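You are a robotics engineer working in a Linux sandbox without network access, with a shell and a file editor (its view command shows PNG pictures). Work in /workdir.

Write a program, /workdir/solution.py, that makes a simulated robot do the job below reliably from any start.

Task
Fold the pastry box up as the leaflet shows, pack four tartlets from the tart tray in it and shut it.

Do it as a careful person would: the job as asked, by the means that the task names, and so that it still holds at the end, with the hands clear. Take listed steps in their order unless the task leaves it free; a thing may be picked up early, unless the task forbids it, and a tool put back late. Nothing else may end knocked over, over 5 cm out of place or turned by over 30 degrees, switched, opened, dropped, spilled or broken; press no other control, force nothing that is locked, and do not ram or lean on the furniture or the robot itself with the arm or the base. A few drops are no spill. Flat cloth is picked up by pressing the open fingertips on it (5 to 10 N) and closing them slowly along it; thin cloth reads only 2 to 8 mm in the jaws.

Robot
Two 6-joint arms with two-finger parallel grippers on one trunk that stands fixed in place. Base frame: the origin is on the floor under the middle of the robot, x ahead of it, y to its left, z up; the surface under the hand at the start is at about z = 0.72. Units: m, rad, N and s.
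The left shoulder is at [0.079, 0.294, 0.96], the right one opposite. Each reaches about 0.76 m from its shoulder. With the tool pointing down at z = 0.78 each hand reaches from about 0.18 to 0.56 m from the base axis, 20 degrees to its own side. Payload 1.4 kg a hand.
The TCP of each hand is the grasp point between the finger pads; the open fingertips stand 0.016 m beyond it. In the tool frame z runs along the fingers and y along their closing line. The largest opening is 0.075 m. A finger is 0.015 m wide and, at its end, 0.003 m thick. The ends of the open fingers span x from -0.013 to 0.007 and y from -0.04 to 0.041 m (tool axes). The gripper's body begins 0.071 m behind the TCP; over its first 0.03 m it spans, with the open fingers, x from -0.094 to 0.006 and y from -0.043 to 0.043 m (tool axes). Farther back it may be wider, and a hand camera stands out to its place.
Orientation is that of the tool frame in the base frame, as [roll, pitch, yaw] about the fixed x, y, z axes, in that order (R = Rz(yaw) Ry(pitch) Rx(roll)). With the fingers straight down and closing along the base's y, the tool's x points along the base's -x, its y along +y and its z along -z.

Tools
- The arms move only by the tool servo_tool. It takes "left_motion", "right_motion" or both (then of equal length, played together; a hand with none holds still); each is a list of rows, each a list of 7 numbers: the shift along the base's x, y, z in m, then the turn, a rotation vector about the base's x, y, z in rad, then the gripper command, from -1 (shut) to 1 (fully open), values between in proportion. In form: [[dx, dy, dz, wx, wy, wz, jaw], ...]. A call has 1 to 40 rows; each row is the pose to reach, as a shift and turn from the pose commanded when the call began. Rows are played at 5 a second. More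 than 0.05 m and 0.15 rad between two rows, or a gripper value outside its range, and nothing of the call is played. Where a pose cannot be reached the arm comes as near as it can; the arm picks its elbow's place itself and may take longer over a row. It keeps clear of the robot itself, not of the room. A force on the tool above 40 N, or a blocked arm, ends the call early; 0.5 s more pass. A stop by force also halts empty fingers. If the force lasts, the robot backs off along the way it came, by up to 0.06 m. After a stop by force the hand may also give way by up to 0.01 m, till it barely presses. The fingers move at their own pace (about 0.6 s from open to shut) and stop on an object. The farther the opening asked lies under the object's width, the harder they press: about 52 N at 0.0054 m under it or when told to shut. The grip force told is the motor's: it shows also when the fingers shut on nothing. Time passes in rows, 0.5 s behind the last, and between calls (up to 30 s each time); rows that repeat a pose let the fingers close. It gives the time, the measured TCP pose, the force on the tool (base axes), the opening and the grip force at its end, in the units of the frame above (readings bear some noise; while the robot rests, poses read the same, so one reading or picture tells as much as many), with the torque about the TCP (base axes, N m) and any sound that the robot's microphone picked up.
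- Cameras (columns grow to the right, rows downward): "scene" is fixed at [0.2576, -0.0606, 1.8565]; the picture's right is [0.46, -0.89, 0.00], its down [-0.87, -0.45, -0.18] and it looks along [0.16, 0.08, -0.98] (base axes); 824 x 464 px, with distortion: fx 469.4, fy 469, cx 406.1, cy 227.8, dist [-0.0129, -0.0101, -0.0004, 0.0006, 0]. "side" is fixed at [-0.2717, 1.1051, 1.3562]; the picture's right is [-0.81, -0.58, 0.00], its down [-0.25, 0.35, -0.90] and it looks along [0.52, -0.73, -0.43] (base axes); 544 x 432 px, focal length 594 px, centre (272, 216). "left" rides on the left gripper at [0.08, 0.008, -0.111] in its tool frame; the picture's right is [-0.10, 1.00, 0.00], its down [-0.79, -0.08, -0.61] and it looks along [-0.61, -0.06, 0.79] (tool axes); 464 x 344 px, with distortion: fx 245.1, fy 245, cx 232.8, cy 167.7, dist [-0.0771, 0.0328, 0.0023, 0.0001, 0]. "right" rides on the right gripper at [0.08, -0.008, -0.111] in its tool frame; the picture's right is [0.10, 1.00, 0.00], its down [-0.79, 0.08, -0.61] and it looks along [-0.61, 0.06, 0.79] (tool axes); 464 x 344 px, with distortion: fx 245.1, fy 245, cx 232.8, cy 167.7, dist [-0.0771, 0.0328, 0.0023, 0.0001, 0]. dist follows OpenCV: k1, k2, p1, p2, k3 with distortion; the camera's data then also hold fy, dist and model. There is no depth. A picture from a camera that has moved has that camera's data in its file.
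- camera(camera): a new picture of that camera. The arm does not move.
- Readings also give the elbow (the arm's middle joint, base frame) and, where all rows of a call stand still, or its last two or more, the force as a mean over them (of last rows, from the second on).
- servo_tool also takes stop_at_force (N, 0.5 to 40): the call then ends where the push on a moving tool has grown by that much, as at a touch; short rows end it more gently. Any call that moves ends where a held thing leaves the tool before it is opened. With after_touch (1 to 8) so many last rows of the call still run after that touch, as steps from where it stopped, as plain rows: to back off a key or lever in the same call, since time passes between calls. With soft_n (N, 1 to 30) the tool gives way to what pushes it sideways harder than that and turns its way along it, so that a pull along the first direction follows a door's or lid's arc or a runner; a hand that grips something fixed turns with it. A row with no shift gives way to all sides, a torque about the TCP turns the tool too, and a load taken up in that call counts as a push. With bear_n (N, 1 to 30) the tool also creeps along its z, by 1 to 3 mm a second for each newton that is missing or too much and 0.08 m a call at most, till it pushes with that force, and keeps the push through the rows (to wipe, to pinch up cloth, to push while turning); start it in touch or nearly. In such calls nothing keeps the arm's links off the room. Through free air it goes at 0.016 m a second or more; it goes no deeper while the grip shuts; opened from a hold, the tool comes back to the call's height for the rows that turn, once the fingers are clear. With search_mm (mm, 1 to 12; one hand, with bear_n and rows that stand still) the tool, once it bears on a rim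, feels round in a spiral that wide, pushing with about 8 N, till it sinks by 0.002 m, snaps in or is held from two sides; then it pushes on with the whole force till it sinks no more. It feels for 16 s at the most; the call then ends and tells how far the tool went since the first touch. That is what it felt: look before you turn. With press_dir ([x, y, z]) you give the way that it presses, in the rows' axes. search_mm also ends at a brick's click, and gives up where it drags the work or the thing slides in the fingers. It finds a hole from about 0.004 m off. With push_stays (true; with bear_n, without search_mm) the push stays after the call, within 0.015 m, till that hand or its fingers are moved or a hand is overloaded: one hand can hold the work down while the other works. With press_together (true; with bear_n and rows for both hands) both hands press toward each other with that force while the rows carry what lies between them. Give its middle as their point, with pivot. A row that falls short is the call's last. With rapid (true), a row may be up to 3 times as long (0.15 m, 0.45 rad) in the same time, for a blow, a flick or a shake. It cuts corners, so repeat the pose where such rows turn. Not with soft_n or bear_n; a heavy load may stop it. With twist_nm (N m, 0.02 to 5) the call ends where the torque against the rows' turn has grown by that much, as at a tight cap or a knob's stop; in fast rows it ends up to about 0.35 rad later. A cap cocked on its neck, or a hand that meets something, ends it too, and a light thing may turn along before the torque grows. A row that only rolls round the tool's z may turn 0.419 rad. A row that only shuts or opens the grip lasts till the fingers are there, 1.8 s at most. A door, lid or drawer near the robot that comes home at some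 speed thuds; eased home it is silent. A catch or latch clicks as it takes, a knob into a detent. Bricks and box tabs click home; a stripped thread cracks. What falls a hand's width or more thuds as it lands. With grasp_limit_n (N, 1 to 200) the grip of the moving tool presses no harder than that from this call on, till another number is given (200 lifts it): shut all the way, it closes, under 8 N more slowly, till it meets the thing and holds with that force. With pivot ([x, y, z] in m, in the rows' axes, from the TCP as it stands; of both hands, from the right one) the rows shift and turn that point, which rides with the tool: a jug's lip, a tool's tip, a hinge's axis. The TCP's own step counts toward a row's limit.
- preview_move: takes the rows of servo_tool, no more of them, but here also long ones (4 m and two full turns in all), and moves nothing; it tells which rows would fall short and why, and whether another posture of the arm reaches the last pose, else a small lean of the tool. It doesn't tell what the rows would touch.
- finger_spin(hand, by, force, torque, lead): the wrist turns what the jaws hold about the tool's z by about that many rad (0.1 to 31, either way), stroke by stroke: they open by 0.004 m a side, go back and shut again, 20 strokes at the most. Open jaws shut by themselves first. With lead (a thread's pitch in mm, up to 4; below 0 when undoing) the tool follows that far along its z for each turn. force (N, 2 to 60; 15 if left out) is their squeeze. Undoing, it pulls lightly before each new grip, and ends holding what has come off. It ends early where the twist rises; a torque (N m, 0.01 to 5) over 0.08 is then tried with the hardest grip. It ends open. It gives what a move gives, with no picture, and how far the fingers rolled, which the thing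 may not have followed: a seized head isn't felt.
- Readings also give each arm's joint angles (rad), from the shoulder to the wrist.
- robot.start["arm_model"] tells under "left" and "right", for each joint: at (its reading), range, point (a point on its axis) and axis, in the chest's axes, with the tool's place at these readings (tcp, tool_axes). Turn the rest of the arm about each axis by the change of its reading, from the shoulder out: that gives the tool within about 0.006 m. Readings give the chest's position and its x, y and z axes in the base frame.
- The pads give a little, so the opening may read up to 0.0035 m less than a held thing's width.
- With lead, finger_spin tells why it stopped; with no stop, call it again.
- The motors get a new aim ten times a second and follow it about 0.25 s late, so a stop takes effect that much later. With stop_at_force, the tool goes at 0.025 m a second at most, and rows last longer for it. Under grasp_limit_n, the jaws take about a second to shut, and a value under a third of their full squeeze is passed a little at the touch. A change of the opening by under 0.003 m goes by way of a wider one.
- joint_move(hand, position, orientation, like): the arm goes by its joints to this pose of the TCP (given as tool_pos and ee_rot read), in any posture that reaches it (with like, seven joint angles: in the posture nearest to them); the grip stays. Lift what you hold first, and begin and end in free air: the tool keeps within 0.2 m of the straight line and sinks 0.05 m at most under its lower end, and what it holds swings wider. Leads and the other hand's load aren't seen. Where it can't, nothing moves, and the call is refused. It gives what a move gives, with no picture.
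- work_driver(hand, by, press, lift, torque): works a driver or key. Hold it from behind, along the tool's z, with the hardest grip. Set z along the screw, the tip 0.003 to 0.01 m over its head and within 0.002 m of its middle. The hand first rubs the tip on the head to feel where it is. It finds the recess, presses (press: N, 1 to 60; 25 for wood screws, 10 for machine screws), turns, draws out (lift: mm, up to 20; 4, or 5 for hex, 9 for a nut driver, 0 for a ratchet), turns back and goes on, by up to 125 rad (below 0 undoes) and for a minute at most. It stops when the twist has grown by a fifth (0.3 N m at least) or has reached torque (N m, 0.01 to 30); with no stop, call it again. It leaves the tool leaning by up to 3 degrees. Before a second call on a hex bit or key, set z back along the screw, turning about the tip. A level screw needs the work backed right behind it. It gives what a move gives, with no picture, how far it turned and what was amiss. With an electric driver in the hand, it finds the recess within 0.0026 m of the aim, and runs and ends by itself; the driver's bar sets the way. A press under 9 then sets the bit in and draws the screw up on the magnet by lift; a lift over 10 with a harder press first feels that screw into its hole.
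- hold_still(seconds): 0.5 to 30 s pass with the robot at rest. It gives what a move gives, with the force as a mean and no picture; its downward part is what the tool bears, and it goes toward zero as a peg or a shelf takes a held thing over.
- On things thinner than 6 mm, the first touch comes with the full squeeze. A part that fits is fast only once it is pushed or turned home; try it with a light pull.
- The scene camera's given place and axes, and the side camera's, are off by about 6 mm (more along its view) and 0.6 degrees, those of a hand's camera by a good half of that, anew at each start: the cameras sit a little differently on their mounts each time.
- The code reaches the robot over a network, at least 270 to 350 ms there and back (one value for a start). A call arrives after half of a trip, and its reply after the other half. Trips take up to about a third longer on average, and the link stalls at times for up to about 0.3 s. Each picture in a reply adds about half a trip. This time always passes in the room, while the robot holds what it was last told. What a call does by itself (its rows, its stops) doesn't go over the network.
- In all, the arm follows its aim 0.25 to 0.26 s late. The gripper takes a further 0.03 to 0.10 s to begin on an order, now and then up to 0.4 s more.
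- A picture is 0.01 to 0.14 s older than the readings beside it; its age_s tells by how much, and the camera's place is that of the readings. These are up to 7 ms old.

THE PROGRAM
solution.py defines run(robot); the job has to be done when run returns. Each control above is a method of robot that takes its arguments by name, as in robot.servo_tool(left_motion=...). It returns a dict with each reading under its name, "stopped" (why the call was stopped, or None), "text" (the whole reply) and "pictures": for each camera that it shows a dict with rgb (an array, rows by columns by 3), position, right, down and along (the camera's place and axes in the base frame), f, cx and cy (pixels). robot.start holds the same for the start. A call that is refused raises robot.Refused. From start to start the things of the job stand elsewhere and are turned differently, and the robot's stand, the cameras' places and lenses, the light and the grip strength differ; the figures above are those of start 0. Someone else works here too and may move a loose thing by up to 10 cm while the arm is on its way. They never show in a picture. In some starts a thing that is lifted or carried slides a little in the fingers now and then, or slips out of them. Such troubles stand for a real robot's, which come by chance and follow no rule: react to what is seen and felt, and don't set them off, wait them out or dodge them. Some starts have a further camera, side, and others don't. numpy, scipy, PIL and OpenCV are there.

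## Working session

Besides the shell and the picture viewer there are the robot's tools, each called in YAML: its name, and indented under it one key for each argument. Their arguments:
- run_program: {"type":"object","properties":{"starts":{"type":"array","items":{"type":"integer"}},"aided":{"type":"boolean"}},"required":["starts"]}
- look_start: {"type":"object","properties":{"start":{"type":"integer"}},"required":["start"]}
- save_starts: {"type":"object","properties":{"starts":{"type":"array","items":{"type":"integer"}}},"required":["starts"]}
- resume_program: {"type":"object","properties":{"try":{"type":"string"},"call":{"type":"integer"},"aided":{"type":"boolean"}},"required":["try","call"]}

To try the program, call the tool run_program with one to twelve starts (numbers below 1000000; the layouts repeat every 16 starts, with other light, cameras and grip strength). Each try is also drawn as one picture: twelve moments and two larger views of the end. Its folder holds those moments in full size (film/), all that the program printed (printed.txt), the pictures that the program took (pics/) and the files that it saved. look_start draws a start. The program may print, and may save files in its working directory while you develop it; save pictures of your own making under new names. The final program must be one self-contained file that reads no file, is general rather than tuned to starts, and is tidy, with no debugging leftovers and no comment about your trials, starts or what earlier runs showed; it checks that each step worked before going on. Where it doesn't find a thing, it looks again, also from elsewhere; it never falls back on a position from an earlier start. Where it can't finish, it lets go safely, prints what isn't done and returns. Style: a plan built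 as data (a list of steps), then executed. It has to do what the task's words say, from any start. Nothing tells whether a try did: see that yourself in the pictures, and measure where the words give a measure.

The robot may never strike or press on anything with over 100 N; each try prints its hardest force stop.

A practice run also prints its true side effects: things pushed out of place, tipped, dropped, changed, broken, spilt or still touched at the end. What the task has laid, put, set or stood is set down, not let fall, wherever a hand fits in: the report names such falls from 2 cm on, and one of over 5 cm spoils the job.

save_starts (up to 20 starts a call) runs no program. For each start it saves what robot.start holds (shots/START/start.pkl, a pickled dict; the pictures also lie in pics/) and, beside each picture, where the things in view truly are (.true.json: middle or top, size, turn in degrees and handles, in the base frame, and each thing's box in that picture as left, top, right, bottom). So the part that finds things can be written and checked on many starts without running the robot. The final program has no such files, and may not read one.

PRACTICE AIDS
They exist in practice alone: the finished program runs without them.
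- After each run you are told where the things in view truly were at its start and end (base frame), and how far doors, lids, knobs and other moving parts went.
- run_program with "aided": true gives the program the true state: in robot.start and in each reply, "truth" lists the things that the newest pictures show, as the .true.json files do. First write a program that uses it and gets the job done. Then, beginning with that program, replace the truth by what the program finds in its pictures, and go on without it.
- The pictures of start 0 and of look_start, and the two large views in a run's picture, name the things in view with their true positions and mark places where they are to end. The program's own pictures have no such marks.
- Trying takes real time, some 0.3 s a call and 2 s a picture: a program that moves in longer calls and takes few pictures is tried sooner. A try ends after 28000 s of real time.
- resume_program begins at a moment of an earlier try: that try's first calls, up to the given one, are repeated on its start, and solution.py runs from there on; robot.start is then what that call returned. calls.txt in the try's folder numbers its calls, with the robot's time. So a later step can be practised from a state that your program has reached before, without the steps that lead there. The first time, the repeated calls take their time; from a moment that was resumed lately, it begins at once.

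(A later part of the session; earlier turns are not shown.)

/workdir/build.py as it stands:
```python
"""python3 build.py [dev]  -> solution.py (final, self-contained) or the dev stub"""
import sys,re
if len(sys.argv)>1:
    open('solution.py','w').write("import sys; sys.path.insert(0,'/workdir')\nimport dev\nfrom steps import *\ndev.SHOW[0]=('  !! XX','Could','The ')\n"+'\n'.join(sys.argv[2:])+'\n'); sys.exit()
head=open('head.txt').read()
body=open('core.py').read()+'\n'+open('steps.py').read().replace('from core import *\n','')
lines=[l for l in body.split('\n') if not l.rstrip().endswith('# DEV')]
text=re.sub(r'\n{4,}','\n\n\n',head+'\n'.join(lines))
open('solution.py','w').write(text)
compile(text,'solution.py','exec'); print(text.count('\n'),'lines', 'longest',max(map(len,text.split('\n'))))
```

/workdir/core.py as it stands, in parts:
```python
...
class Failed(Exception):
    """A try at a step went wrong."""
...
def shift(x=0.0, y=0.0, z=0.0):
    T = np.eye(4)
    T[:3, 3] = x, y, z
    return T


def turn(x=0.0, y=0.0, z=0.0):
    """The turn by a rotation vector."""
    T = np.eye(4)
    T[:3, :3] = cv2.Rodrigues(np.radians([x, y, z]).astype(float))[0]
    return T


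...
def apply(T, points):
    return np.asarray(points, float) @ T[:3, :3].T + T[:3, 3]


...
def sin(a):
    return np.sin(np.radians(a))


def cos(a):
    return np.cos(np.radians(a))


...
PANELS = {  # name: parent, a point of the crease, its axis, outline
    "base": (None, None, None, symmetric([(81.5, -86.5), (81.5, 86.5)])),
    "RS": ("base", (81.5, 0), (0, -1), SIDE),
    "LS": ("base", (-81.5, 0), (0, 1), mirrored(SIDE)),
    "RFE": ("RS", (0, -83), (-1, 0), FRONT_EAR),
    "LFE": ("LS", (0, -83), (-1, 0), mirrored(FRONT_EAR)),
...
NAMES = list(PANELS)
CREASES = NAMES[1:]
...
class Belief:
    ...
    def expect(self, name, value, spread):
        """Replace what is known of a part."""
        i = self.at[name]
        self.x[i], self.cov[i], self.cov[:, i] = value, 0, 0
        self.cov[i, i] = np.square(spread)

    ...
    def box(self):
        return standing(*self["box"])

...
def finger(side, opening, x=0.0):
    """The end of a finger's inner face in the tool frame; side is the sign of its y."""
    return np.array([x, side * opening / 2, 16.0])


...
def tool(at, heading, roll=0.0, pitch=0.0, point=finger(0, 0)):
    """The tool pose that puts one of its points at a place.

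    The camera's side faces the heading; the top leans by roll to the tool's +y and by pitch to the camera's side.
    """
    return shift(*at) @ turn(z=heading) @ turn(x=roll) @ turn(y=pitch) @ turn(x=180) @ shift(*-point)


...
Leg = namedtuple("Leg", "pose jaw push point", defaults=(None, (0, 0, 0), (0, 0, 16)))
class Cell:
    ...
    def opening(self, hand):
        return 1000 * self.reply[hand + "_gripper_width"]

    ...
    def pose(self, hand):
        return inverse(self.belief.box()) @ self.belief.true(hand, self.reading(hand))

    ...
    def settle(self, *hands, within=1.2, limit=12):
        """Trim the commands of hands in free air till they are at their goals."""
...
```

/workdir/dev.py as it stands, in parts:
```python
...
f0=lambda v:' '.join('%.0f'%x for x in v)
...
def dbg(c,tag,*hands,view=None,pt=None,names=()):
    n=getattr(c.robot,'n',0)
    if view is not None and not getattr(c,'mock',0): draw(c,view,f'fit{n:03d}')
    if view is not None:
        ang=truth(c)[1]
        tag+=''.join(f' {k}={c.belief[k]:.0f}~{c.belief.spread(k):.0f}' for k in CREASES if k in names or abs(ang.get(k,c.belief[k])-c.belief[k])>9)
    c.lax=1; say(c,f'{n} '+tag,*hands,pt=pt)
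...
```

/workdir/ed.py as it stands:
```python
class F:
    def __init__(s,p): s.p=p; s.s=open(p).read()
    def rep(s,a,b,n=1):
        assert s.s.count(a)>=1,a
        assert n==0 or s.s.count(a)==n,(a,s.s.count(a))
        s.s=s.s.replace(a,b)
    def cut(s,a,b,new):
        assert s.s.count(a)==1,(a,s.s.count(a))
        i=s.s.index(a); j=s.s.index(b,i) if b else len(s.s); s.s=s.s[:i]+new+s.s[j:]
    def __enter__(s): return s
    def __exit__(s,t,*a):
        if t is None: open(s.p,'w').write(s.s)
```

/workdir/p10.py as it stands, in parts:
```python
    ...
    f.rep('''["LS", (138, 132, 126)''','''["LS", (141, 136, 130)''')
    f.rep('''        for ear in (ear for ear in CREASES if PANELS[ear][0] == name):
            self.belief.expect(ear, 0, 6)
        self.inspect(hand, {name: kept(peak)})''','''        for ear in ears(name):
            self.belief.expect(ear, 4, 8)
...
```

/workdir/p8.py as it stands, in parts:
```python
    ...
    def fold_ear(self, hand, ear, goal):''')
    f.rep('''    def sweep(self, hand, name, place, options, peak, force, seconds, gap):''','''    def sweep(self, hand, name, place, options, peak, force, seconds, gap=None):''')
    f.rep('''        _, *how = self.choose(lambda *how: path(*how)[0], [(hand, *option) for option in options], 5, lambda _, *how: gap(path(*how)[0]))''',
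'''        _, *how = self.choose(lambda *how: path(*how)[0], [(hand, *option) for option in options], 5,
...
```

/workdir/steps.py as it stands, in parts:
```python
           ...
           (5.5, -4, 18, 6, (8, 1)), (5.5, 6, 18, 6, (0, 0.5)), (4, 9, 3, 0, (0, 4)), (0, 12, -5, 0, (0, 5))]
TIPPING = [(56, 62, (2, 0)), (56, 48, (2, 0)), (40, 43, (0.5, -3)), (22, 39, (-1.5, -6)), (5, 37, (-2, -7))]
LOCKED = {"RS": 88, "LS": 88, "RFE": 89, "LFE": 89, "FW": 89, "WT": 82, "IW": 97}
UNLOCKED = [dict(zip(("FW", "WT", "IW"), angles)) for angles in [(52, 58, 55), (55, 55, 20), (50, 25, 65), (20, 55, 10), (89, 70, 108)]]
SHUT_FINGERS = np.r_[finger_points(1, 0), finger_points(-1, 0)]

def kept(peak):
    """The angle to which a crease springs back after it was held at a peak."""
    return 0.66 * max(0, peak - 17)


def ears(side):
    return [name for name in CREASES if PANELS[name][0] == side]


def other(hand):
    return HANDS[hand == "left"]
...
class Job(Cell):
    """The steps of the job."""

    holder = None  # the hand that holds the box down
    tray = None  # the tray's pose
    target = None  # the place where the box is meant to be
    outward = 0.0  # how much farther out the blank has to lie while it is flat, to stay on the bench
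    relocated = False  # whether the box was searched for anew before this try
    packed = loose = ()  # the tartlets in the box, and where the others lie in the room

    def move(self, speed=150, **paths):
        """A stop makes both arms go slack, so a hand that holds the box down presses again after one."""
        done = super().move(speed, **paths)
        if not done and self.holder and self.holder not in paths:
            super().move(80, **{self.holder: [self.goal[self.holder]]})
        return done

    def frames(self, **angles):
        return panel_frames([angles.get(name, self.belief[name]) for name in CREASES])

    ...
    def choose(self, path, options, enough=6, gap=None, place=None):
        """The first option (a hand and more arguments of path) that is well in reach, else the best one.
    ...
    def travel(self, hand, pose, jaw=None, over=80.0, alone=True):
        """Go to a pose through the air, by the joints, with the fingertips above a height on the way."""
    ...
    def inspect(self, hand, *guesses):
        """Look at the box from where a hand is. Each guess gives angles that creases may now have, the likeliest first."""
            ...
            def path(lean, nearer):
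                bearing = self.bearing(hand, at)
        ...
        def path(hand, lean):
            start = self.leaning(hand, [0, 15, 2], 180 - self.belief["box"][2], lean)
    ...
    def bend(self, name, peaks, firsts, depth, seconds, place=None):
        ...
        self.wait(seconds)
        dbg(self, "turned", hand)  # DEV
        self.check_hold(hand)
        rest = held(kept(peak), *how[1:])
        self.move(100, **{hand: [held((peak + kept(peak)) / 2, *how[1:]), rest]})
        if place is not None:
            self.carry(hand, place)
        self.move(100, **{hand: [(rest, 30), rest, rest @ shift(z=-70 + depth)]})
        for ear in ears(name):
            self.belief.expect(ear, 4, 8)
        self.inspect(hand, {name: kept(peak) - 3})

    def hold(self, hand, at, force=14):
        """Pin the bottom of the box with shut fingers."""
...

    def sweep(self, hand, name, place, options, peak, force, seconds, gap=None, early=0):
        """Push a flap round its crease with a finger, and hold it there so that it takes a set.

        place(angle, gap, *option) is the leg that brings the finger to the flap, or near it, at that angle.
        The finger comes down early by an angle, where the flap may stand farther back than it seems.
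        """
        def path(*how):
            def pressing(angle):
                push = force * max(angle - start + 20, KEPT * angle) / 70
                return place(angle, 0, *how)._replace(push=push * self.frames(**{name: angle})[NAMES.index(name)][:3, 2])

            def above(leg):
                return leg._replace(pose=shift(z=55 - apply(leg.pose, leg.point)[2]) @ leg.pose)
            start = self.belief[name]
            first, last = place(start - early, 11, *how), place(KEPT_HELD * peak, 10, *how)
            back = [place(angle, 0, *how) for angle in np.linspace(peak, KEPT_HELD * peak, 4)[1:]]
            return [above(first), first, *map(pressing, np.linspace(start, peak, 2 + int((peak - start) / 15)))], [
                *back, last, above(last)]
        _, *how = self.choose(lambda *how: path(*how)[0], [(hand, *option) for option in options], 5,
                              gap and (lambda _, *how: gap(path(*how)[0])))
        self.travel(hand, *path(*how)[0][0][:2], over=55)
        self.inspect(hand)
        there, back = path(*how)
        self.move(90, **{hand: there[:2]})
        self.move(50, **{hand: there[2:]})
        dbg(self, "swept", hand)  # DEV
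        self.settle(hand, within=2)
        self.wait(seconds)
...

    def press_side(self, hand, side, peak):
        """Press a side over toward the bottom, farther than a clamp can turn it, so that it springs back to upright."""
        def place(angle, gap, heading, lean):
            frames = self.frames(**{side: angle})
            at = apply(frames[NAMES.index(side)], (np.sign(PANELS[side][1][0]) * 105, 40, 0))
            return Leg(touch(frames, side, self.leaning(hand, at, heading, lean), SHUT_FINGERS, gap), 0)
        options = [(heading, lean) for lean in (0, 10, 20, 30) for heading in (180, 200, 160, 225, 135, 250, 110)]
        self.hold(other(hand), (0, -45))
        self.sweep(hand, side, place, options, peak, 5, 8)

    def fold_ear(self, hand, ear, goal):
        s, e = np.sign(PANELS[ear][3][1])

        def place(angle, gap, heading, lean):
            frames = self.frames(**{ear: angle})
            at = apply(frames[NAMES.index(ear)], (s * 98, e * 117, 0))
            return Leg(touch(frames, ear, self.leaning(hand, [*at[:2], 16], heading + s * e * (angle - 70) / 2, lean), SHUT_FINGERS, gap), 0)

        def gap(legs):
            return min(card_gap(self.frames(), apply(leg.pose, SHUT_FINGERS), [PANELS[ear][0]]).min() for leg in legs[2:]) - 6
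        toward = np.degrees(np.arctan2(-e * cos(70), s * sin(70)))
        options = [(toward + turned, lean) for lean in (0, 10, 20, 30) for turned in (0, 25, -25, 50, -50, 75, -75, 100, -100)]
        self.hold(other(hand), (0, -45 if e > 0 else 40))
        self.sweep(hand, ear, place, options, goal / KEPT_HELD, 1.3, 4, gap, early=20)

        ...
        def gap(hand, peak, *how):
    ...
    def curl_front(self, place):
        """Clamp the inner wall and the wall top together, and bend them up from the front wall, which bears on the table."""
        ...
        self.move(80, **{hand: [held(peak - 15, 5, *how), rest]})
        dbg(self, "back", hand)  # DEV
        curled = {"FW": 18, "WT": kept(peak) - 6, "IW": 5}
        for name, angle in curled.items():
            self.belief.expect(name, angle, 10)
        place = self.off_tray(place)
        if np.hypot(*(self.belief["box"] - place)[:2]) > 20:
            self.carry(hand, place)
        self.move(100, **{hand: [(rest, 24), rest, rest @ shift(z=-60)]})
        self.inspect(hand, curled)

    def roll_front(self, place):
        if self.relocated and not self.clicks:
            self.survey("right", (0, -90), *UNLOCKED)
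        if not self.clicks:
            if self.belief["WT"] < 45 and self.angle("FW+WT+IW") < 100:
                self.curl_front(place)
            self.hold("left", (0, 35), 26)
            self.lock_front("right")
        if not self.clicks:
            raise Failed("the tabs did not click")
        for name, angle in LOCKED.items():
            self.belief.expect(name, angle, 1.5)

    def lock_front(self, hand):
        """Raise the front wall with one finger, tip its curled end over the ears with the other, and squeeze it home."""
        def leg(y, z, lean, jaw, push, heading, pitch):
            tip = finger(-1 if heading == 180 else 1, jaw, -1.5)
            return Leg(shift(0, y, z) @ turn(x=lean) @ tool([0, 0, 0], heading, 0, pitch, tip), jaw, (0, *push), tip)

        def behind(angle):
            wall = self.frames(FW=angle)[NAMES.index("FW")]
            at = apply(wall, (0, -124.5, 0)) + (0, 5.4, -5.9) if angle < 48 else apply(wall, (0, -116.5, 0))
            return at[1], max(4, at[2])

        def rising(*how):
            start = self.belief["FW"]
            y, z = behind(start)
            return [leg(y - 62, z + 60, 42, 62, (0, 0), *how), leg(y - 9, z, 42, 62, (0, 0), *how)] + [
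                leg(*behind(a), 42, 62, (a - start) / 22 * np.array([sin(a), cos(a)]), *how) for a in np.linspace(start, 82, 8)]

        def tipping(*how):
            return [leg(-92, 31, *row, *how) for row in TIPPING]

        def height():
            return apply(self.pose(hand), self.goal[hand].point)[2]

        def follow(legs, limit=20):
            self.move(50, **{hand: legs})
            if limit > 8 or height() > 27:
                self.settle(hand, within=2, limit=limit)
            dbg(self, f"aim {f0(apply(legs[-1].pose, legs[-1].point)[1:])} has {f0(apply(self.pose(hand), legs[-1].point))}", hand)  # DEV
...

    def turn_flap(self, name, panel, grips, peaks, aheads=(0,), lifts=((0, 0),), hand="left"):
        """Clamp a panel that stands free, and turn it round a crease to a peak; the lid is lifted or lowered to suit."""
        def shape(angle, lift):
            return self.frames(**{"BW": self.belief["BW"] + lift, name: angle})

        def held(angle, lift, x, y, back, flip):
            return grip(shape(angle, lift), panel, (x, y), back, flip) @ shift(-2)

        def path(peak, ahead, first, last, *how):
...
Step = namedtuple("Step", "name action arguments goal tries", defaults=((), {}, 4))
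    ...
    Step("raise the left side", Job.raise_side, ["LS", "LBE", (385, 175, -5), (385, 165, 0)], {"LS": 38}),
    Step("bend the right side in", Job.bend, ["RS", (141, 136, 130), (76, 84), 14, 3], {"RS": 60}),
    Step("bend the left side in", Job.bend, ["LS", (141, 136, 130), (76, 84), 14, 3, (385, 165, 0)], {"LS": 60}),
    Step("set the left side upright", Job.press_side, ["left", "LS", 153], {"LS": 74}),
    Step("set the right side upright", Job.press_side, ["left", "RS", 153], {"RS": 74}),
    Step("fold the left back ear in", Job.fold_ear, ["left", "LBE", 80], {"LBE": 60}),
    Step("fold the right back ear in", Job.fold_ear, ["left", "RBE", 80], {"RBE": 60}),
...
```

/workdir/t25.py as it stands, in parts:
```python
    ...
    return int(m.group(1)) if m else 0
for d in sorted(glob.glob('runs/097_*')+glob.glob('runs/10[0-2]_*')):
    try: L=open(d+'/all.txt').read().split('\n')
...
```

```bash
cd /workdir; sed -i "s/glob.glob('runs\/097_\*')+glob.glob('runs\/10\[0-2\]_\*')/glob.glob('runs\/'+sys.argv[1]+'_*')/" t25.py; python3 t25.py 103; for d in runs/103_*; do echo "$d $(grep -c . $d/all.txt) $(grep '== step' $d/all.txt | tail -1 | cut -c1-50)"; grep '!!' $d/all.txt | grep -v -E 'reach|heard: click' | cut -c1-120; done
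```

```text
103_48 WT60 IW1 FW28 | up FW80 R74 L80 | tip FW85 | e116,102 p0 JAM left 125 10 0 -15 1 slack 6 pk104/5
103_48 WT49 IW48 FW52 | up FW75 R77 L83 | tip FW64 | e86,87 p0 OK 
103_48 WT37 IW49 FW52 | up FW75 R77 L80 | tip FW61 | e89,90 p0 OK 
103_48 WT23 IW27 FW52 | up FW76 R75 L79 | tip FW78 | e113,100 p0 OK 
103_49 WT56 IW1 FW26 | up FW78 R80 L78 | tip FW84 | e95,95 p0 JAM left 125 20 0 -15 1 slack 4 pk98/6
103_49 WT47 IW53 FW52 | up FW75 R84 L80 | tip FW64 | e89,89 p0 OK 
103_49 WT20 IW28 FW52 | up FW74 R83 L76 | tip FW64 | e89,111 p0 OK 
103_49 WT16 IW32 FW52 | up FW74 R82 L78 | tip FW65 | e89,89 p0 OK 
103_50 WT17 IW42 FW10 | up FW74 R75 L76 | tip FW53 | e88,88 p0 OK right 110 20 -10 0 -1 slack -3
103_50 WT8 IW25 FW35 | up FW78 R74 L74 | tip FW67 | e89,89 p0 OK 
103_50 WT11 IW26 FW49 | up FW78 R74 L73 | tip FW87 | e89,89 p0 OK 
103_50 WT10 IW27 FW50 | up FW72 R73 L73 | tip FW69 | e89,89 p0 OK 
103_53 WT56 IW1 FW29 | up FW84 R80 L74 | tip FW90 | e102,112 p10 OK left 125 20 0 -15 1 slack 4 pk97/5
103_53 WT54 IW62 FW52 | up FW75 R84 L82 | tip FW60 | e89,102 p0 OK 
103_53 WT18 IW30 FW52 | up FW74 R80 L73 | tip FW62 | e90,90 p0 OK 
103_53 WT59 IW27 FW24 | up FW79 R79 L72 | tip FW73 | e89,110 p0 OK left 125 0 0 -15 1 slack 4 pk102/13
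103_54 WT53 IW1 FW26 | up FW76 R78 L74 | tip FW89 | e103,110 p13 OK left 125 20 0 -15 1 slack 4 pk93/7
103_55 WT48 IW1 FW19 | up FW81 R79 L79 | tip FW87 | e102,101 p9 OK right 110 10 -10 0 -1 slack -0 pk85/6
103_56 WT60 IW2 FW21 | up FW78 R75 L81 | tip FW75 | e107,100 p15 OK left 125 20 12 -30 1 slack 0 pk104/10
103_56 WT24 IW30 FW48 | up FW70 R76 L81 | tip FW64 | e89,89 p0 OK 
103_56 WT22 IW30 FW50 | up FW72 R75 L80 | tip FW50 | e89,89 p0 OK 
103_56 WT18 IW28 FW50 | up FW73 R74 L79 | tip FW62 | e90,90 p0 OK 
103_57 WT55 IW1 FW23 | up FW49 R74 L83 | tip FW47 | e93,95 p0 OK left 125 20 0 -15 1 slack 6 pk96/8
103_57 WT58 IW1 FW28 | up FW89 R74 L80 | tip FW92 | e120,109 p10 OK left 125 0 0 -15 1 slack 5 pk101/7
103_58 WT56 IW1 FW24 | up FW78 R74 L80 | tip FW85 | e102,101 p0 OK left 125 20 0 -15 1 slack 5 pk96/8
103_61 WT30 IW29 FW16 | up FW79 R74 L80 | tip FW89 | e92,90 p0 OK right 110 20 -10 0 -1 slack -0
103_61 WT17 IW22 FW50 | up FW84 R74 L79 | tip FW88 | e89,89 p0 OK 
103_61 WT15 IW24 FW50 | up FW83 R73 L78 | tip FW91 | e93,92 p0 OK 
103_61 WT14 IW21 FW51 | up FW54 R73 L77 | tip FW53 | e88,88 p0 OK 
103_62 WT68 IW1 FW15 | up FW77 R77 L78 | tip FW79 | e114,109 p22 OK left 125 20 0 -15 1 slack 4 pk117/7
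103_63 WT55 IW1 FW27 | up FW83 R80 L74 | tip FW90 | e103,111 p11 OK left 125 10 0 -15 1 slack 4 pk96/7
runs/103_start48 256 == step 14 tip_over ['FW'] call 209 t490 | box -3 
  !! tray moved -2 -12
  !! 272 roll the inner wall over the ears and lock it failed: the tabs did not click
  !! 297 stopped in row 4 (right hand): the held thing left the tool; the commanded pose is now the
  !! 332 roll the inner wall over the ears and lock it failed: the tabs did not click
  !! 360 stopped in row 4 (right hand): the held thing left the tool; the commanded pose is now the
  !! 365 roll the inner wall over the ears and lock it failed: the tabs did not click
  !! 416 roll the inner wall over the ears and lock it failed: the tabs did not click
runs/103_start49 251 == step 14 tip_over ['FW'] call 217 t530 | box 8 -
  !! tray moved 4 -12
  !! 283 roll the inner wall over the ears and lock it failed: the tabs did not click
  !! 309 stopped in row 4 (right hand): the held thing left the tool; the commanded pose is now the
  !! 315 roll the inner wall over the ears and lock it failed: the tabs did not click
  !! 337 stopped in row 8 (right hand): the held thing left the tool; the commanded pose is now the
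  !! 352 stopped in row 3 (right hand): the force on the tool passed its limit at 40 N (the reading
  !! 362 roll the inner wall over the ears and lock it failed: the tabs did not click
  !! 396 roll the inner wall over the ears and lock it failed: the tabs did not click
runs/103_start50 215 == step 14 tip_over ['FW'] call 212 t523 | box -12
  !! tray moved -1 -22
  !! 240 stopped in row 8 (right hand): the held thing left the tool; the commanded pose is now the
  !! 252 roll the inner wall over the ears and lock it failed: the tabs did not click
  !! 282 roll the inner wall over the ears and lock it failed: the tabs did not click
  !! 308 stopped in row 4 (right hand): the held thing left the tool; the commanded pose is now the
  !! 313 roll the inner wall over the ears and lock it failed: the tabs did not click
  !! 346 roll the inner wall over the ears and lock it failed: the tabs did not click
runs/103_start53 264 == step 14 tip_over ['FW'] call 202 t504 | box 14 
  !! 288 roll the inner wall over the ears and lock it failed: the tabs did not click
  !! 336 roll the inner wall over the ears and lock it failed: the tabs did not click
  !! 366 roll the inner wall over the ears and lock it failed: the tabs did not click
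  !! 424 roll the inner wall over the ears and lock it failed: the tabs did not click
runs/103_start54 307 == step 23 shut [] call 523 t1205 | box 6 -10 1 y-
  !! 257 raise the back wall failed: the box is not where it was
runs/103_start55 319 == step 23 shut [] call 544 t1297 | box -2 -1 1 y-
  !! 280 raise the back wall failed: the fold did not stay
runs/103_start56 216 == step 14 tip_over ['FW'] call 202 t487 | box -5 
  !! 251 stopped in row 4 (right hand): the held thing left the tool; the commanded pose is now the
  !! 256 roll the inner wall over the ears and lock it failed: the tabs did not click
  !! 286 roll the inner wall over the ears and lock it failed: the tabs did not click
  !! 309 stopped in row 1 (right hand): the held thing left the tool; the commanded pose is now the
  !! 318 roll the inner wall over the ears and lock it failed: the tabs did not click
  !! 342 stopped in row 8 (right hand): the held thing left the tool; the commanded pose is now the
  !! 352 roll the inner wall over the ears and lock it failed: the tabs did not click
runs/103_start57 403 == step 22 pack [4] call 587 t1349 | box 6 3 1 y0 
  !! 194 fold the left front ear in failed: the fold did not stay
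  !! 275 roll the inner wall over the ears and lock it failed: the tabs did not click
  !! 486 stopped in row 7 (right hand): the held thing left the tool; the commanded pose is now the
  !! 492 pack four tartlets failed: the box is not where it was
  !! 590 stopped in row 5 (right hand): the force on the tool passed its limit at 40 N (the reading
  !! 591 stopped in row 1 (right hand): the force on the tool passed its limit at 40 N (the reading
  !! 594 stopped in row 11 (right hand): the force on the tool passed its limit at 43 N (the readin
  !! 603 stopped in row 5 (right hand): the force on the tool passed its limit at 40 N (the reading
  !! 604 stopped in row 2 (right hand): the force on the tool passed its limit at 40 N (the reading
  !! 605 stopped in row 1 (right hand): the force on the tool passed its limit at 40 N (the reading
  !! 606 stopped in row 1 (right hand): the force on the tool passed its limit at 40 N (the reading
  !! 616 stopped in row 5 (right hand): the force on the tool passed its limit at 40 N (the reading
  !! 620 stopped in row 12 (right hand): the force on the tool passed its limit at 40 N (the readin
  !! 699 shut the lid failed: the fold did not stay
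runs/103_start58 303 == step 23 shut [] call 539 t1224 | box 1 -3 1 y-0
  !! 251 stopped in row 3 (right hand): the held thing left the tool; the commanded pose is now the
runs/103_start61 222 == step 14 tip_over ['FW'] call 232 t538 | box -4 
  !! 265 stopped in row 4 (right hand): the held thing left the tool; the commanded pose is now the
  !! 270 roll the inner wall over the ears and lock it failed: the tabs did not click
  !! 295 stopped in row 4 (right hand): the held thing left the tool; the commanded pose is now the
  !! 303 roll the inner wall over the ears and lock it failed: the tabs did not click
  !! 332 stopped in row 4 (right hand): the held thing left the tool; the commanded pose is now the
  !! 340 roll the inner wall over the ears and lock it failed: the tabs did not click
  !! 372 roll the inner wall over the ears and lock it failed: the tabs did not click
runs/103_start62 302 == step 23 shut [] call 514 t1182 | box -4 0 1 y-0
runs/103_start63 329 == step 23 shut [] call 568 t1328 | box 2 -7 1 y-1
  !! 165 fold the left back ear in failed: the fold did not stay
  !! 235 raise the front wall failed: the fold did not stay
```

```bash
cd /workdir && cat > lk.sh <<'EOF'
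#!/bin/bash
# lk.sh RUN STARTS [N]: lock log, from the first tipping on
for s in ${2//,/ }; do echo "--- $s"; awk '/== step 14/{f=1} f&&/aim -9[0-9] 3/{g=1} g{print}' runs/$1_start$s/all.txt | sed -E 's/\| box [-0-9]+ [-0-9]+ [-0-9]+ y[-0-9]+ t[0-9]+//; s/ (RBE|LBE|BW|LID|RW|LW|TUCK)-?[0-9]+//g; s/\| r [-0-9.]+ [-0-9.]+ [-0-9.]+//; s/ +/ /g; s/aim -?[0-9]+ [0-9]+ //' | head -${3:-20} | cut -c1-105; done
EOF
chmod +x lk.sh; ./lk.sh 103 48,49 19; ./lk.sh 103 53 30;  ./lk.sh 103 56 15
```

```text
--- 48
233 has -0 -93 30 F 2 -4 -1 w62.1 g2 RS74 LS80 RFE88 LFE87 FW80 WT59 IW1 
237 has -1 -92 29 F -1 -2 2 w43.3 RS77 LS81 RFE100 LFE93 FW85 WT66 IW4 
241 has 0 -94 31 F -1 -0 4 w39.6 RS81 LS83 RFE106 LFE96 FW86 WT74 IW10 
245 has -0 -93 32 F 0 2 5 w37.8 RS90 LS89 RFE116 LFE102 FW91 WT85 IW10 
246 press 7 has -2 -92 32 F -3 -6 9 w34.9 g5 RS92 LS89 RFE114 LFE101 FW91 WT85 IW17 
247 press 9 has -0 -92 32 F -1 -2 10 w34.9 g5 RS92 LS89 RFE113 LFE101 FW91 WT85 IW17 
248 press 11 has -0 -92 32 F -0 -1 12 w34.9 g5 RS92 LS89 RFE113 LFE101 FW91 WT86 IW17 
249 press 13 has -0 -93 31 F 0 2 14 w34.4 g4 RS92 LS90 RFE112 LFE101 FW91 WT86 IW18 
250 press 15 has -0 -93 30 F -1 -2 15 w34.6 g4 RS92 LS90 RFE111 LFE100 FW91 WT85 IW19 
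254 has -1 -95 28 F -0 -1 -1 w42.7 RS81 LS86 RFE87 LFE88 FW78 WT72 IW9 
258 has -2 -116 18 F 1 -1 5 w40.8 g20 RS80 LS86 RFE77 LFE80 FW37 WT94 IW15 
259 has -2 -111 24 F -2 -5 4 w40.4 g30 RS80 LS84 RFE96 LFE87 FW52 WT93 IW16 
260 press 0 has -3 -105 26 F -2 -5 8 w35.4 g41 RS81 LS84 RFE99 LFE84 FW62 WT34 IW82 
261 press 10 has -2 -109 26 F 1 1 9 w36.0 g18 RS82 LS84 RFE99 LFE84 FW61 WT36 IW80 
262 press 13 has -1 -111 24 F 0 -0 12 w36.0 g18 RS84 LS84 RFE97 LFE84 FW59 WT39 IW80 
263 press 0 has -3 -107 25 F 1 -1 7 w35.3 g50 RS84 LS84 RFE95 LFE84 FW58 WT35 IW84 
264 press 16 has -3 -112 23 F -0 -3 14 w35.9 g17 RS84 LS85 RFE95 LFE84 FW57 WT42 IW78 
265 press 0 has -3 -108 25 F 1 -2 7 w35.2 g50 RS85 LS85 RFE93 LFE84 FW56 WT37 IW83 
266 press 0 has -3 -108 25 F -0 -1 7 w35.2 g50 RS85 LS85 RFE93 LFE84 FW56 WT37 IW83 
--- 49
242 has -1 -93 31 F -2 -7 -2 w62.4 g2 RS80 LS78 RFE87 LFE86 FW78 WT56 IW1 
244 has -2 -93 30 F 1 0 1 w43.3 RS80 LS78 RFE90 LFE91 FW84 WT62 IW7 
248 has -0 -94 32 F -1 0 7 w38.9 g2 RS81 LS81 RFE95 LFE95 FW86 WT69 IW12 
249 has 0 -94 23 F -1 -1 4 w37.1 RS91 LS91 RFE95 LFE93 FW91 WT98 IW13 
250 press 0 has -2 -91 23 F -2 -4 5 w29.0 g2 RS91 LS91 RFE94 LFE92 FW91 WT99 IW25 
251 press 0 has -2 -91 23 F -1 -3 6 w29.0 g2 RS91 LS91 RFE92 LFE92 FW91 WT99 IW25 
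252 press 0 has -2 -91 23 F -1 -3 6 w29.0 g2 RS91 LS91 RFE92 LFE91 FW91 WT99 IW25 
253 press 0 has -2 -91 23 F -2 -2 7 w29.0 g2 RS91 LS91 RFE91 LFE91 FW91 WT99 IW25 
254 press 0 has -2 -91 23 F -1 -3 6 w29.0 g2 RS91 LS91 RFE90 LFE90 FW91 WT99 IW25 
255 press 0 has -2 -91 23 F -1 -3 6 w29.0 g2 RS91 LS91 RFE90 LFE90 FW91 WT99 IW25 
256 press 0 has -2 -91 23 F -2 -2 6 w29.0 g2 RS91 LS91 RFE90 LFE90 FW91 WT99 IW25 
257 press 0 has -2 -91 23 F -1 -2 6 w29.0 RS91 LS91 RFE90 LFE90 FW91 WT99 IW25 
258 press 0 has -2 -91 23 F -2 -4 6 w29.0 g2 RS91 LS91 RFE90 LFE90 FW91 WT99 IW25 
259 press 0 has -2 -91 23 F -1 -2 6 w29.0 g2 RS91 LS91 RFE90 LFE90 FW91 WT99 IW25 
263 has -2 -96 27 F -2 -2 -2 w43.3 RS85 LS84 RFE87 LFE86 FW73 WT73 IW15 
264 has -3 -104 27 F -1 -2 0 w41.3 g21 RS85 LS83 RFE85 LFE84 FW62 WT72 IW19 
268 has -2 -105 26 F 0 1 5 w41.0 g31 RS85 LS84 RFE85 LFE84 FW62 WT78 IW28 
269 press 7 has -2 -108 25 F -2 -3 6 w36.4 g22 RS85 LS84 RFE85 LFE85 FW62 WT36 IW84 
270 press 0 has -4 -104 25 F -0 -3 8 w35.4 g52 RS85 LS85 RFE86 LFE86 FW64 WT28 IW91 
--- 53
239 has 0 -91 31 F 1 -3 -2 w62.2 RS80 LS74 RFE88 LFE92 FW84 WT54 IW1 
244 has -1 -91 31 F 0 -1 2 w43.1 RS80 LS77 RFE98 LFE102 FW90 WT58 IW5 
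247 has -0 -93 31 F -3 -4 7 w39.7 RS83 LS81 RFE97 LFE106 FW87 WT73 IW10 
248 has 0 -91 33 F -1 -3 5 w36.9 RS88 LS89 RFE102 LFE112 FW91 WT83 IW11 
249 press 7 has -0 -89 33 F -1 -2 8 w34.6 g5 RS88 LS91 RFE101 LFE112 FW91 WT82 IW19 
250 press 9 has 0 -89 32 F 0 1 9 w34.6 g5 RS89 LS91 RFE101 LFE112 FW91 WT84 IW18 
251 press 11 has 0 -90 31 F 1 2 10 w34.4 g4 RS89 LS92 RFE100 LFE111 FW91 WT85 IW19 
252 press 13 has 0 -91 29 F -1 -0 12 w35.1 g7 RS88 LS92 RFE93 LFE108 FW90 WT86 IW20 
253 press 15 has -0 -91 29 F 0 0 13 w35.0 g6 RS88 LS92 RFE93 LFE107 FW90 WT86 IW22 
257 has 0 -96 27 F -2 -5 2 w42.8 RS86 LS81 RFE88 LFE87 FW79 WT71 IW12 
261 has -1 -98 29 F -1 -1 2 w39.7 RS86 LS84 RFE88 LFE88 FW80 WT76 IW19 
265 has -0 -95 30 F -0 1 4 w37.3 RS88 LS89 RFE89 LFE92 FW84 WT89 IW21 
266 press 7 has -0 -94 25 F -1 -2 5 w34.4 RS90 LS90 RFE90 LFE90 FW87 WT98 IW24 
267 press 0 has 0 -90 25 F 2 2 6 w30.7 g5 RS90 LS90 RFE90 LFE90 FW87 WT98 IW27 
268 press 10 has -4 -99 4 F -0 1 3 w34.3 RS90 LS90 RFE89 LFE89 FW88 WT98 IW51 
269 squeezed F -1 -1 -5 w8.3 g53 RS88 LS88 RFE90 LFE90 FW90 WT70 IW110 
270 slid F -0 0 13 w9.6 g9 RS88 LS88 RFE90 LFE90 FW90 WT70 IW108 
272 squeezed F 1 1 0 w8.7 g53 RS87 LS87 RFE90 LFE90 FW90 WT69 IW111 
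273 slid F 0 1 14 w8.4 g35 RS88 LS88 RFE90 LFE90 FW90 WT70 IW110 
275 squeezed F -0 0 0 w8.6 g53 RS88 LS88 RFE90 LFE90 FW90 WT70 IW110 
276 slid F -0 -1 12 w10.5 g8 RS88 LS87 RFE90 LFE90 FW90 WT70 IW107 
278 squeezed F -0 -5 -0 w8.5 g33 RS88 LS88 RFE90 LFE90 FW90 WT70 IW110 
279 slid F 0 0 12 w10.0 g8 RS87 LS87 RFE90 LFE90 FW90 WT70 IW108 
281 squeezed F -0 1 1 w8.4 g30 RS88 LS88 RFE90 LFE90 FW90 WT69 IW111 
282 slid F -1 -3 14 w8.4 g30 RS88 LS88 RFE90 LFE90 FW90 WT70 IW111 
284 squeezed F -0 1 -0 w8.4 g53 RS88 LS88 RFE90 LFE90 FW90 WT69 IW111 
285 slid F -1 -2 14 w11.6 g9 RS88 LS87 RFE90 LFE90 FW90 WT70 IW103 
288 see 0.99 FW=55~4 WT=61~9 IW=55~10 RS85 LS84 RFE83 LFE82 FW53 WT54 IW62 
 !! 288 roll the inner wall over the ears and lock it failed: the tabs did not click
292 found 0.90 scene 391 173 -13 
--- 56
228 has 0 -92 31 F -0 -5 -1 w62.4 g3 RS75 LS81 RFE86 LFE87 FW78 WT60 IW2 
233 has -2 -94 31 F 1 -4 3 w44.6 g11 RS75 LS81 RFE85 LFE86 FW75 WT66 IW1 
237 has -2 -98 29 F -1 -2 6 w42.2 g25 RS79 LS81 RFE91 LFE86 FW72 WT79 IW12 
241 has -3 -94 30 F -1 -1 5 w41.6 g31 RS85 LS85 RFE107 LFE100 FW82 WT77 IW23 
242 press 7 has -3 -100 29 F -2 -2 6 w36.4 g18 RS85 LS85 RFE87 LFE87 FW75 WT31 IW91 
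243 press 9 has -3 -100 28 F 1 2 8 w36.4 g19 RS85 LS85 RFE87 LFE87 FW75 WT31 IW91 
244 press 11 has -3 -101 28 F -2 -1 10 w36.4 g19 RS85 LS85 RFE87 LFE87 FW75 WT31 IW91 
245 press 13 has -2 -101 27 F -0 0 11 w36.4 g19 RS85 LS85 RFE87 LFE87 FW75 WT31 IW91 
246 press 15 has -2 -101 27 F 0 3 13 w36.0 g19 RS85 LS85 RFE87 LFE87 FW75 WT31 IW91 
250 has -1 -97 19 F -2 -4 -3 w46.2 g4 RS78 LS85 RFE80 LFE84 FW57 WT41 IW65 
 !! 251 stopped in row 4 (right hand): the held thing left the tool; the commanded pose is now the
252 has -2 -104 20 F -0 -0 1 w38.9 RS77 LS84 RFE78 LFE82 FW50 WT34 IW58 
253 has -4 -121 6 F -4 -5 1 w36.6 RS77 LS84 RFE78 LFE80 FW45 WT34 IW58 
254 squeezed F -1 -2 0 w2.5 g22 RS76 LS82 RFE89 LFE89 FW90 IW6 
256 see 0.90 FW=41~3 WT=62~5 IW=-3~4 RS76 LS82 RFE78 LFE79 FW49 WT24 IW30 
```

```bash
cd /workdir && for s in 53 58 54 62 55 63 57; do echo "--- $s"; grep -E '^[0-9]+ (squeezed|slid)' runs/103_start$s/all.txt | head -7 | sed -E 's/ (RBE|LBE|BW|LID|RW|LW|TUCK|RS|LS|RFE|LFE)-?[0-9]+//g; s/ +/ /g' | cut -c1-110; done; python3 - <<'EOF'
import re,glob
def g(l,n):
    m=re.search(r' '+n+r'(-?\d+)',l.split('| box')[1]) if '| box' in l else None
    return int(m.group(1)) if m else 0
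for d in sorted(glob.glob('/workdir/runs/103_*')):
    o=[];st=0;pk={}
    for l in open(d+'/all.txt'):
        if st in(8,9) and ' held' in l: pk[st]=(g(l,'LS' if st==8 else 'RS'),re.search(r'F (\S+) \S+ (\S+)',l).group(2))
        m=re.match(r'== step (\d+)',l)
        if m:
            st=int(m.group(1))+1
            if st-1 in (7,9,11,13,14): o.append(f"{st-1}:{g(l,'RS')},{g(l,'LS')}"+(f" e{g(l,'RFE')},{g(l,'LFE')}" if st-1==13 else ''))
    print(d[-2:],pk.get(9),pk.get(8),*o)
EOF
```

```text
--- 53
269 squeezed | r -4.1 -86.0 5.4 F -1 -1 -5 w8.3 g53 | box 13 -0 1 y-1 t0 FW90 WT70 IW110 
270 slid | r -4.0 -85.2 9.3 F -0 0 13 w9.6 g9 | box 13 -0 1 y-1 t0 FW90 WT70 IW108 
272 squeezed | r -2.3 -85.0 14.6 F 1 1 0 w8.7 g53 | box 12 1 1 y-1 t0 FW90 WT69 IW111 
273 slid | r -3.9 -85.8 14.5 F 0 1 14 w8.4 g35 | box 12 1 1 y-1 t0 FW90 WT70 IW110 
275 squeezed | r -2.8 -84.8 14.8 F -0 0 0 w8.6 g53 | box 11 0 1 y-1 t0 FW90 WT70 IW110 
276 slid | r -3.9 -85.0 12.8 F -0 -1 12 w10.5 g8 | box 11 0 1 y-1 t0 FW90 WT70 IW107 
278 squeezed | r -2.6 -84.4 17.1 F -0 -5 -0 w8.5 g33 | box 11 0 1 y-1 t0 FW90 WT70 IW110 
--- 58
253 squeezed | r -1.5 -84.6 6.5 F 2 3 -4 w8.5 g30 | box 6 -1 1 y0 t0 FW90 WT69 IW111 
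254 slid | r -1.8 -84.6 1.1 F 1 -0 10 w9.3 g6 | box 6 -1 1 y0 t0 FW90 WT73 IW107 
256 squeezed | r -1.2 -84.1 17.1 F -0 -0 -1 w8.9 g54 | box 6 -1 1 y0 t0 FW90 WT75 IW105 
257 slid | r -1.8 -84.5 13.9 F -0 -1 14 w8.9 g54 | box 6 -1 1 y0 t0 FW90 WT75 IW105 
259 squeezed | r -3.4 -83.5 17.0 F 2 3 1 w9.0 g54 | box 6 -1 1 y0 t0 FW90 WT76 IW105 
260 slid | r -2.6 -84.1 1.3 F 0 -0 10 w10.9 g4 | box 6 -1 1 y0 t0 FW89 WT80 IW98 heard: click, click
--- 54
246 squeezed | r -0.1 -83.5 4.8 F -0 1 -4 w8.5 g42 | box 15 -6 1 y-1 t0 FW90 WT68 IW112 
247 slid | r 0.6 -83.4 2.1 F 1 1 11 w9.7 | box 14 -7 1 y-1 t0 FW90 WT72 IW108 
249 squeezed | r -1.3 -82.4 17.5 F 1 2 1 w8.6 g59 | box 14 -7 1 y-1 t0 FW90 WT74 IW106 
250 slid | r -0.4 -83.4 13.6 F -0 -1 13 w9.3 g9 | box 14 -7 1 y-1 t0 FW90 WT80 IW100 heard: click, click
--- 62
264 squeezed | r -0.8 -85.3 3.4 F 1 2 -6 w8.7 g33 | box -2 -2 1 y-1 t0 FW90 WT71 IW109 
265 slid | r -0.2 -85.0 0.4 F 0 -0 9 w10.1 g8 | box -2 -2 1 y-1 t0 FW90 WT82 IW98 heard: click, click
--- 55
262 squeezed | r -2.6 -87.3 4.8 F -2 -4 -1 w8.3 g50 | box -1 -1 1 y-0 t0 FW90 WT70 IW110 
263 slid | r -0.6 -87.1 1.5 F -0 0 10 w9.3 g7 | box -1 -1 1 y-0 t0 FW90 WT73 IW108 
265 squeezed | r -0.9 -85.8 17.4 F 0 -2 0 w8.4 g52 | box -1 -1 1 y-0 t0 FW90 WT73 IW107 
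266 slid | r -0.1 -86.7 11.9 F -0 -2 11 w9.4 g8 | box -1 -1 1 y-0 t0 FW90 WT81 IW100 heard: click, click
--- 63
291 squeezed | r -1.5 -87.0 6.2 F 0 -0 -4 w8.6 g53 | box 7 -8 1 y-1 t0 FW90 WT70 IW110 
292 slid | r 0.0 -87.6 3.0 F 3 5 11 w9.4 | box 7 -8 1 y-1 t0 FW90 WT72 IW108 
294 squeezed | r -0.8 -85.8 18.9 F 1 2 1 w8.7 g52 | box 7 -8 1 y-1 t0 FW90 WT75 IW105 
295 slid | r -0.4 -87.2 16.1 F -0 0 15 w8.7 g53 | box 7 -8 1 y-1 t0 FW90 WT75 IW105 
297 squeezed | r -0.3 -85.7 17.2 F 1 2 -0 w8.5 g53 | box 7 -8 1 y-1 t0 FW90 WT78 IW103 
298 slid | r 0.7 -86.9 2.4 F -1 -2 11 w9.3 g5 | box 7 -8 1 y-1 t0 FW89 WT82 IW98 heard: click, click
--- 57
273 squeezed | r 0.5 -92.0 24.3 F 1 -1 2 w2.2 g56 | box 4 -3 1 y-0 t0 FW91 WT7 IW-3 
342 squeezed | r -0.6 -87.8 13.3 F 2 1 -3 w8.4 g56 | box 3 1 1 y-0 t0 FW90 WT69 IW111 
343 slid | r -1.8 -88.8 9.7 F -0 -2 12 w9.4 g6 | box 3 1 1 y-0 t0 FW90 WT80 IW101 heard: click, click
48 (135, '5') (144, '11') 7:80,79 9:80,86 11:73,81 13:74,82 e77,78 14:74,80
49 (143, '7') (140, '8') 7:80,79 9:85,83 11:77,79 13:80,82 e84,74 14:80,83
50 (117, '3') (134, '4') 7:80,77 9:80,80 11:73,75 13:76,80 e76,58 14:76,80
53 (143, '10') (134, '3') 7:80,79 9:86,79 11:77,75 13:86,76 e79,73 14:82,77
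54 (141, '9') (134, '4') 7:80,79 9:84,79 11:77,74 13:79,78 e77,71 14:78,79
55 (143, '9') (143, '10') 7:80,79 9:85,85 11:78,80 13:79,84 e81,74 14:79,85
56 (134, '4') (146, '11') 7:80,79 9:80,87 11:74,80 13:75,84 e78,76 14:75,83
57 (135, '5') (145, '12') 7:80,79 9:80,86 11:73,81 13:74,83 e81,79 14:74,85
58 (135, '6') (144, '11') 7:80,78 9:80,86 11:73,81 13:74,83 e77,76 14:74,83
61 (100, '0') (145, '12') 7:80,78 9:80,86 11:74,83 13:74,87 e76,68 14:74,86
62 (136, '6') (141, '8') 7:80,78 9:80,84 11:73,80 13:77,82 e84,74 14:77,83
63 (144, '9') (134, '4') 7:80,78 9:86,79 11:78,74 13:80,76 e78,70 14:80,79
```

```bash
cd /workdir && cp steps.py old/steps_v15.py && cat > p11.py <<'EOF'
from ed import F
with F('steps.py') as f:
    f.cut('''    def press_side(self''','''    def fold_ear(self''','')
    f.cut('''    Step("set the left side upright"''','''    Step("fold the left back ear in"''','')
    f.rep('''Step("bend the right side in", Job.bend, ["RS", (141, 136, 130), (76, 84), 14, 3], {"RS": 60})''','''Step("set the right side upright", Job.bend, ["RS", (147, 144, 141, 138), (76, 84), 14, 12], {"RS": 70})''')
    f.rep('''Step("bend the left side in", Job.bend, ["LS", (141, 136, 130), (76, 84), 14, 3, (385, 165, 0)], {"LS": 60})''','''Step("set the left side upright", Job.bend, ["LS", (147, 144, 141, 138), (76, 84), 14, 12, (385, 165, 0)], {"LS": 70})''')
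    f.rep('''        for ear in ears(name):
            self.belief.expect(ear, 4, 8)
        self.inspect(hand, {name: kept(peak) - 3})''','''        for ear in (ear for ear in CREASES if PANELS[ear][0] == name):
            self.belief.expect(ear, 0, 6)
        self.inspect(hand, {name: kept(peak)})''')
    f.rep('''        for ear in ears(name):
            self.belief.expect(ear, -10, 6)
''','')
    f.rep('''def ears(side):
    return [name for name in CREASES if PANELS[name][0] == side]


''','')
    f.rep('''peak, force, seconds, gap=None, early=0):''','''peak, force, seconds, gap):''')
    f.rep('''place(start - early, 11, *how)''','''place(start - 8, 11, *how)''')
    f.rep('''        The finger comes down early by an angle, where the flap may stand farther back than it seems.
''','')
    f.rep(''', gap, early=20)''',''', gap)''')
    f.rep('''        _, *how = self.choose(lambda *how: path(*how)[0], [(hand, *option) for option in options], 5,
                              gap and (lambda _, *how: gap(path(*how)[0])))''','''        _, *how = self.choose(lambda *how: path(*how)[0], [(hand, *option) for option in options], 5, lambda _, *how: gap(path(*how)[0]))''')
    f.cut('''    def roll_front(self''','''    def turn_flap(self''','''    def roll_front(self, place):
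        if not self.clicks:
            if not self.curled:
                self.curl_front(place)
            self.hold("left", (0, 35), 26)
            self.lock_front("right")
        if not self.clicks:
            raise Failed("the tabs did not click")
        for name, angle in LOCKED.items():
            self.belief.expect(name, angle, 1.5)

    def lock_front(self, hand):
        """Raise the front wall with one finger, tip its curled end over the ears with the other, and squeeze it home."""
        def leg(y, z, lean, jaw, push, heading, pitch):
            tip = finger(-1 if heading == 180 else 1, jaw, -1.5)
            return Leg(shift(0, y, z) @ turn(x=lean) @ tool([0, 0, 0], heading, 0, pitch, tip), jaw, (0, *push), tip)

        def behind(angle):
            wall = self.frames(FW=angle)[NAMES.index("FW")]
            at = apply(wall, (0, -124.5, 0)) + (0, 5.4, -5.9) if angle < 48 else apply(wall, (0, -116.5, 0))
            return at[1], max(4, at[2])

        def stages(*how):
            start = self.belief["FW"]
            y, z = behind(start)
            rising = [leg(*behind(a), 42, 62, (a - start) / 22 * np.array([sin(a), cos(a)]), *how) for a in np.linspace(start, 84, 8)]
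            return [[leg(y - 62, z + 60, 42, 62, (0, 0), *how)], [leg(y - 9, z, 42, 62, (0, 0), *how)], rising[:4], rising[4:],
                    [leg(-87, 29, 62, 62, (3, 0), *how)], [leg(-87, 29, 62, SPAN, (3, 0), *how)] * 3]
        _, *how = self.choose(lambda *how: sum(stages(*how), [leg(-90, 26, 0, SPAN, (0, -10), *how)]), [
            (hand, heading, pitch) for heading in (180, 0) for pitch in (0, 10, -10, 20, -20, 30, -30)], 4)
        self.travel(hand, stages(*how)[0][0].pose, 62, over=75)
        self.inspect(hand)
        self.clicks += self.mock  # DEV
        for legs in stages(*how)[1:]:
            self.follow(hand, legs, 16)
        self.curled = self.opening(hand) < SPAN + 4
        if self.curled and self.tip_inner_wall(hand, lambda *row: leg(*row, *how)):
            self.squeeze_home(hand, lambda *row: leg(*row, *how))
        self.move(80, **{hand: [(self.goal[hand].pose, 50), leg(-100, 80, 10, 50, (0, 0), *how)]}, grasp_limit_n=200)
        self.inspect(hand, *[LOCKED] if self.clicks else UNLOCKED[not self.curled])

    def fingertip(self, hand):
        return apply(self.pose(hand), self.goal[hand].point)

    def follow(self, hand, legs, limit):
        self.move(50, **{hand: legs})
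        self.settle(hand, within=2, limit=limit)
        dbg(self, f"aim {f0(apply(legs[-1].pose, legs[-1].point)[1:])} has {f0(self.fingertip(hand))}", hand)  # DEV

    def tip_inner_wall(self, hand, leg):
        """Roll the inner finger down on the inner wall and press it into the box. Returns whether it went down.

        Ears that stand high are dragged in under it; pressing sets them lower, and easing off lets them spring back.
        """
        y = self.fingertip(hand)[1] - 1
        for presses in (8, 11), (8, 11, 14), (8, 12, 16, 19, 22):
            self.follow(hand, [leg(y, 29, 38, SPAN, (3, 0))], 16)
            self.move(50, **{hand: [leg(y, 29, 22, SPAN, (1, -3)), leg(y, 29, 5, SPAN, (-1, -6))]})
            dbg(self, f"rolled has {f0(self.fingertip(hand))}", hand)  # DEV
            self.trim[hand][:2] = 0
            for press in presses:
                for _ in range(3):
                    height = self.fingertip(hand)[2]
                    if height < 15:
                        return True
                    jaw = np.interp(height, [18, 23, 27, 31], [16, 22, 28, SPAN])
                    self.move(50, **{hand: [leg(y, min(25, height - 4), 0, jaw, (-0.5, -press))] * 3})
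                    dbg(self, f"press {press} has {f0(self.fingertip(hand))}", hand)  # DEV
                    if self.fingertip(hand)[2] > min(26, height - 1):
                        break
            if self.fingertip(hand)[2] < 21:
                return True
        return False

    def squeeze_home(self, hand, leg):
        """Squeeze the doubled wall, and slide down it with eased fingers, till its tabs click into the bottom."""
        self.trim[hand] *= 0
        for k, (squeeze, press) in enumerate([(12, 16), (12, 16), (16, 21), (8, 12), (20, 24), (14, 20)]):
            self.move(40, **{hand: [leg(-88.5, 22 if k else 8, 0, 10, (0, 0))._replace(jaw=0)] * 7}, grasp_limit_n=squeeze if k else 40)
            dbg(self, "squeezed", hand)  # DEV
            self.curled = self.opening(hand) > 5
            if k and self.curled and not self.clicks:
                self.move(40, **{hand: [leg(-88.5, 12, 0, 10, (0, -press))._replace(jaw=0)] * 5})
                dbg(self, "slid", hand)  # DEV
            if self.clicks or not self.curled:
                return
            self.move(60, **{hand: [leg(-88.5, z, 0, 10, (0, 0))._replace(jaw=17) for z in (8, 8, 26)]})

''')
    f.cut('''TIPPING = ''','''LOCKED = {''','''SPAN = 33  # the opening at which one finger is behind the front wall and the other well on the inner wall
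''')
    f.cut('''UNLOCKED = ''','''SHUT_FINGERS =''','''UNLOCKED = [[dict(zip(("FW", "WT", "IW"), angles)) for angles in guesses]
            for guesses in ([(54, 50, 15), (54, 50, 55), (50, 25, 30)], [(50, 20, 15), (50, 5, 0), (25, 55, 0)])]
''')
    f.rep('''    packed = loose = ()''','''    curled = False  # whether the wall top is bent enough for the inner wall to be tipped over
    packed = loose = ()''')
    f.rep('''        self.move(100, **{hand: [(rest, 24), rest, rest @ shift(z=-60)]})
        self.inspect(hand, curled)''','''        self.move(100, **{hand: [(rest, 24), rest, rest @ shift(z=-60)]})
        self.curled = True
        self.inspect(hand, curled)''')
EOF
python3 p11.py; python3 build.py dev "dev.LAST[0]=13" && (for n in 5 8 2 13; do (python3 mock.py $n > m_$n.txt 2>&1 &) ; done; sleep 75; for n in 5 8 2 13; do echo -- $n; awk '/== step 12/{f=1} f' m_$n.txt | grep -E "choose|Error|Could|line|== step 13" | cut -c1-130 | head -9; done); grep -E "tray moved" -B3 runs/103_start{48,49,50}/all.txt | sed -E 's/\| box.*//' | cut -c1-120
```

```text
-- 5
-- 8
-- 2
-- 13
runs/103_start48/all.txt-208 see 0.86 FW=32~1 
runs/103_start48/all.txt-== step 14 tip_over ['FW'] call 209 t490 
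runs/103_start48/all.txt-choose left 125 10 0 -15 1 slack 6
runs/103_start48/all.txt:  !! tray moved -2 -12
--
runs/103_start49/all.txt-216 see 0.78 FW=31~2 
runs/103_start49/all.txt-== step 14 tip_over ['FW'] call 217 t530 
runs/103_start49/all.txt-choose left 125 20 0 -15 1 slack 4
runs/103_start49/all.txt:  !! tray moved 4 -12
--
runs/103_start50/all.txt-211 see 0.93 FW=16~1 
runs/103_start50/all.txt-== step 14 tip_over ['FW'] call 212 t523 
runs/103_start50/all.txt-choose right 110 20 -10 0 -1 slack -3
runs/103_start50/all.txt:  !! tray moved -1 -22
```

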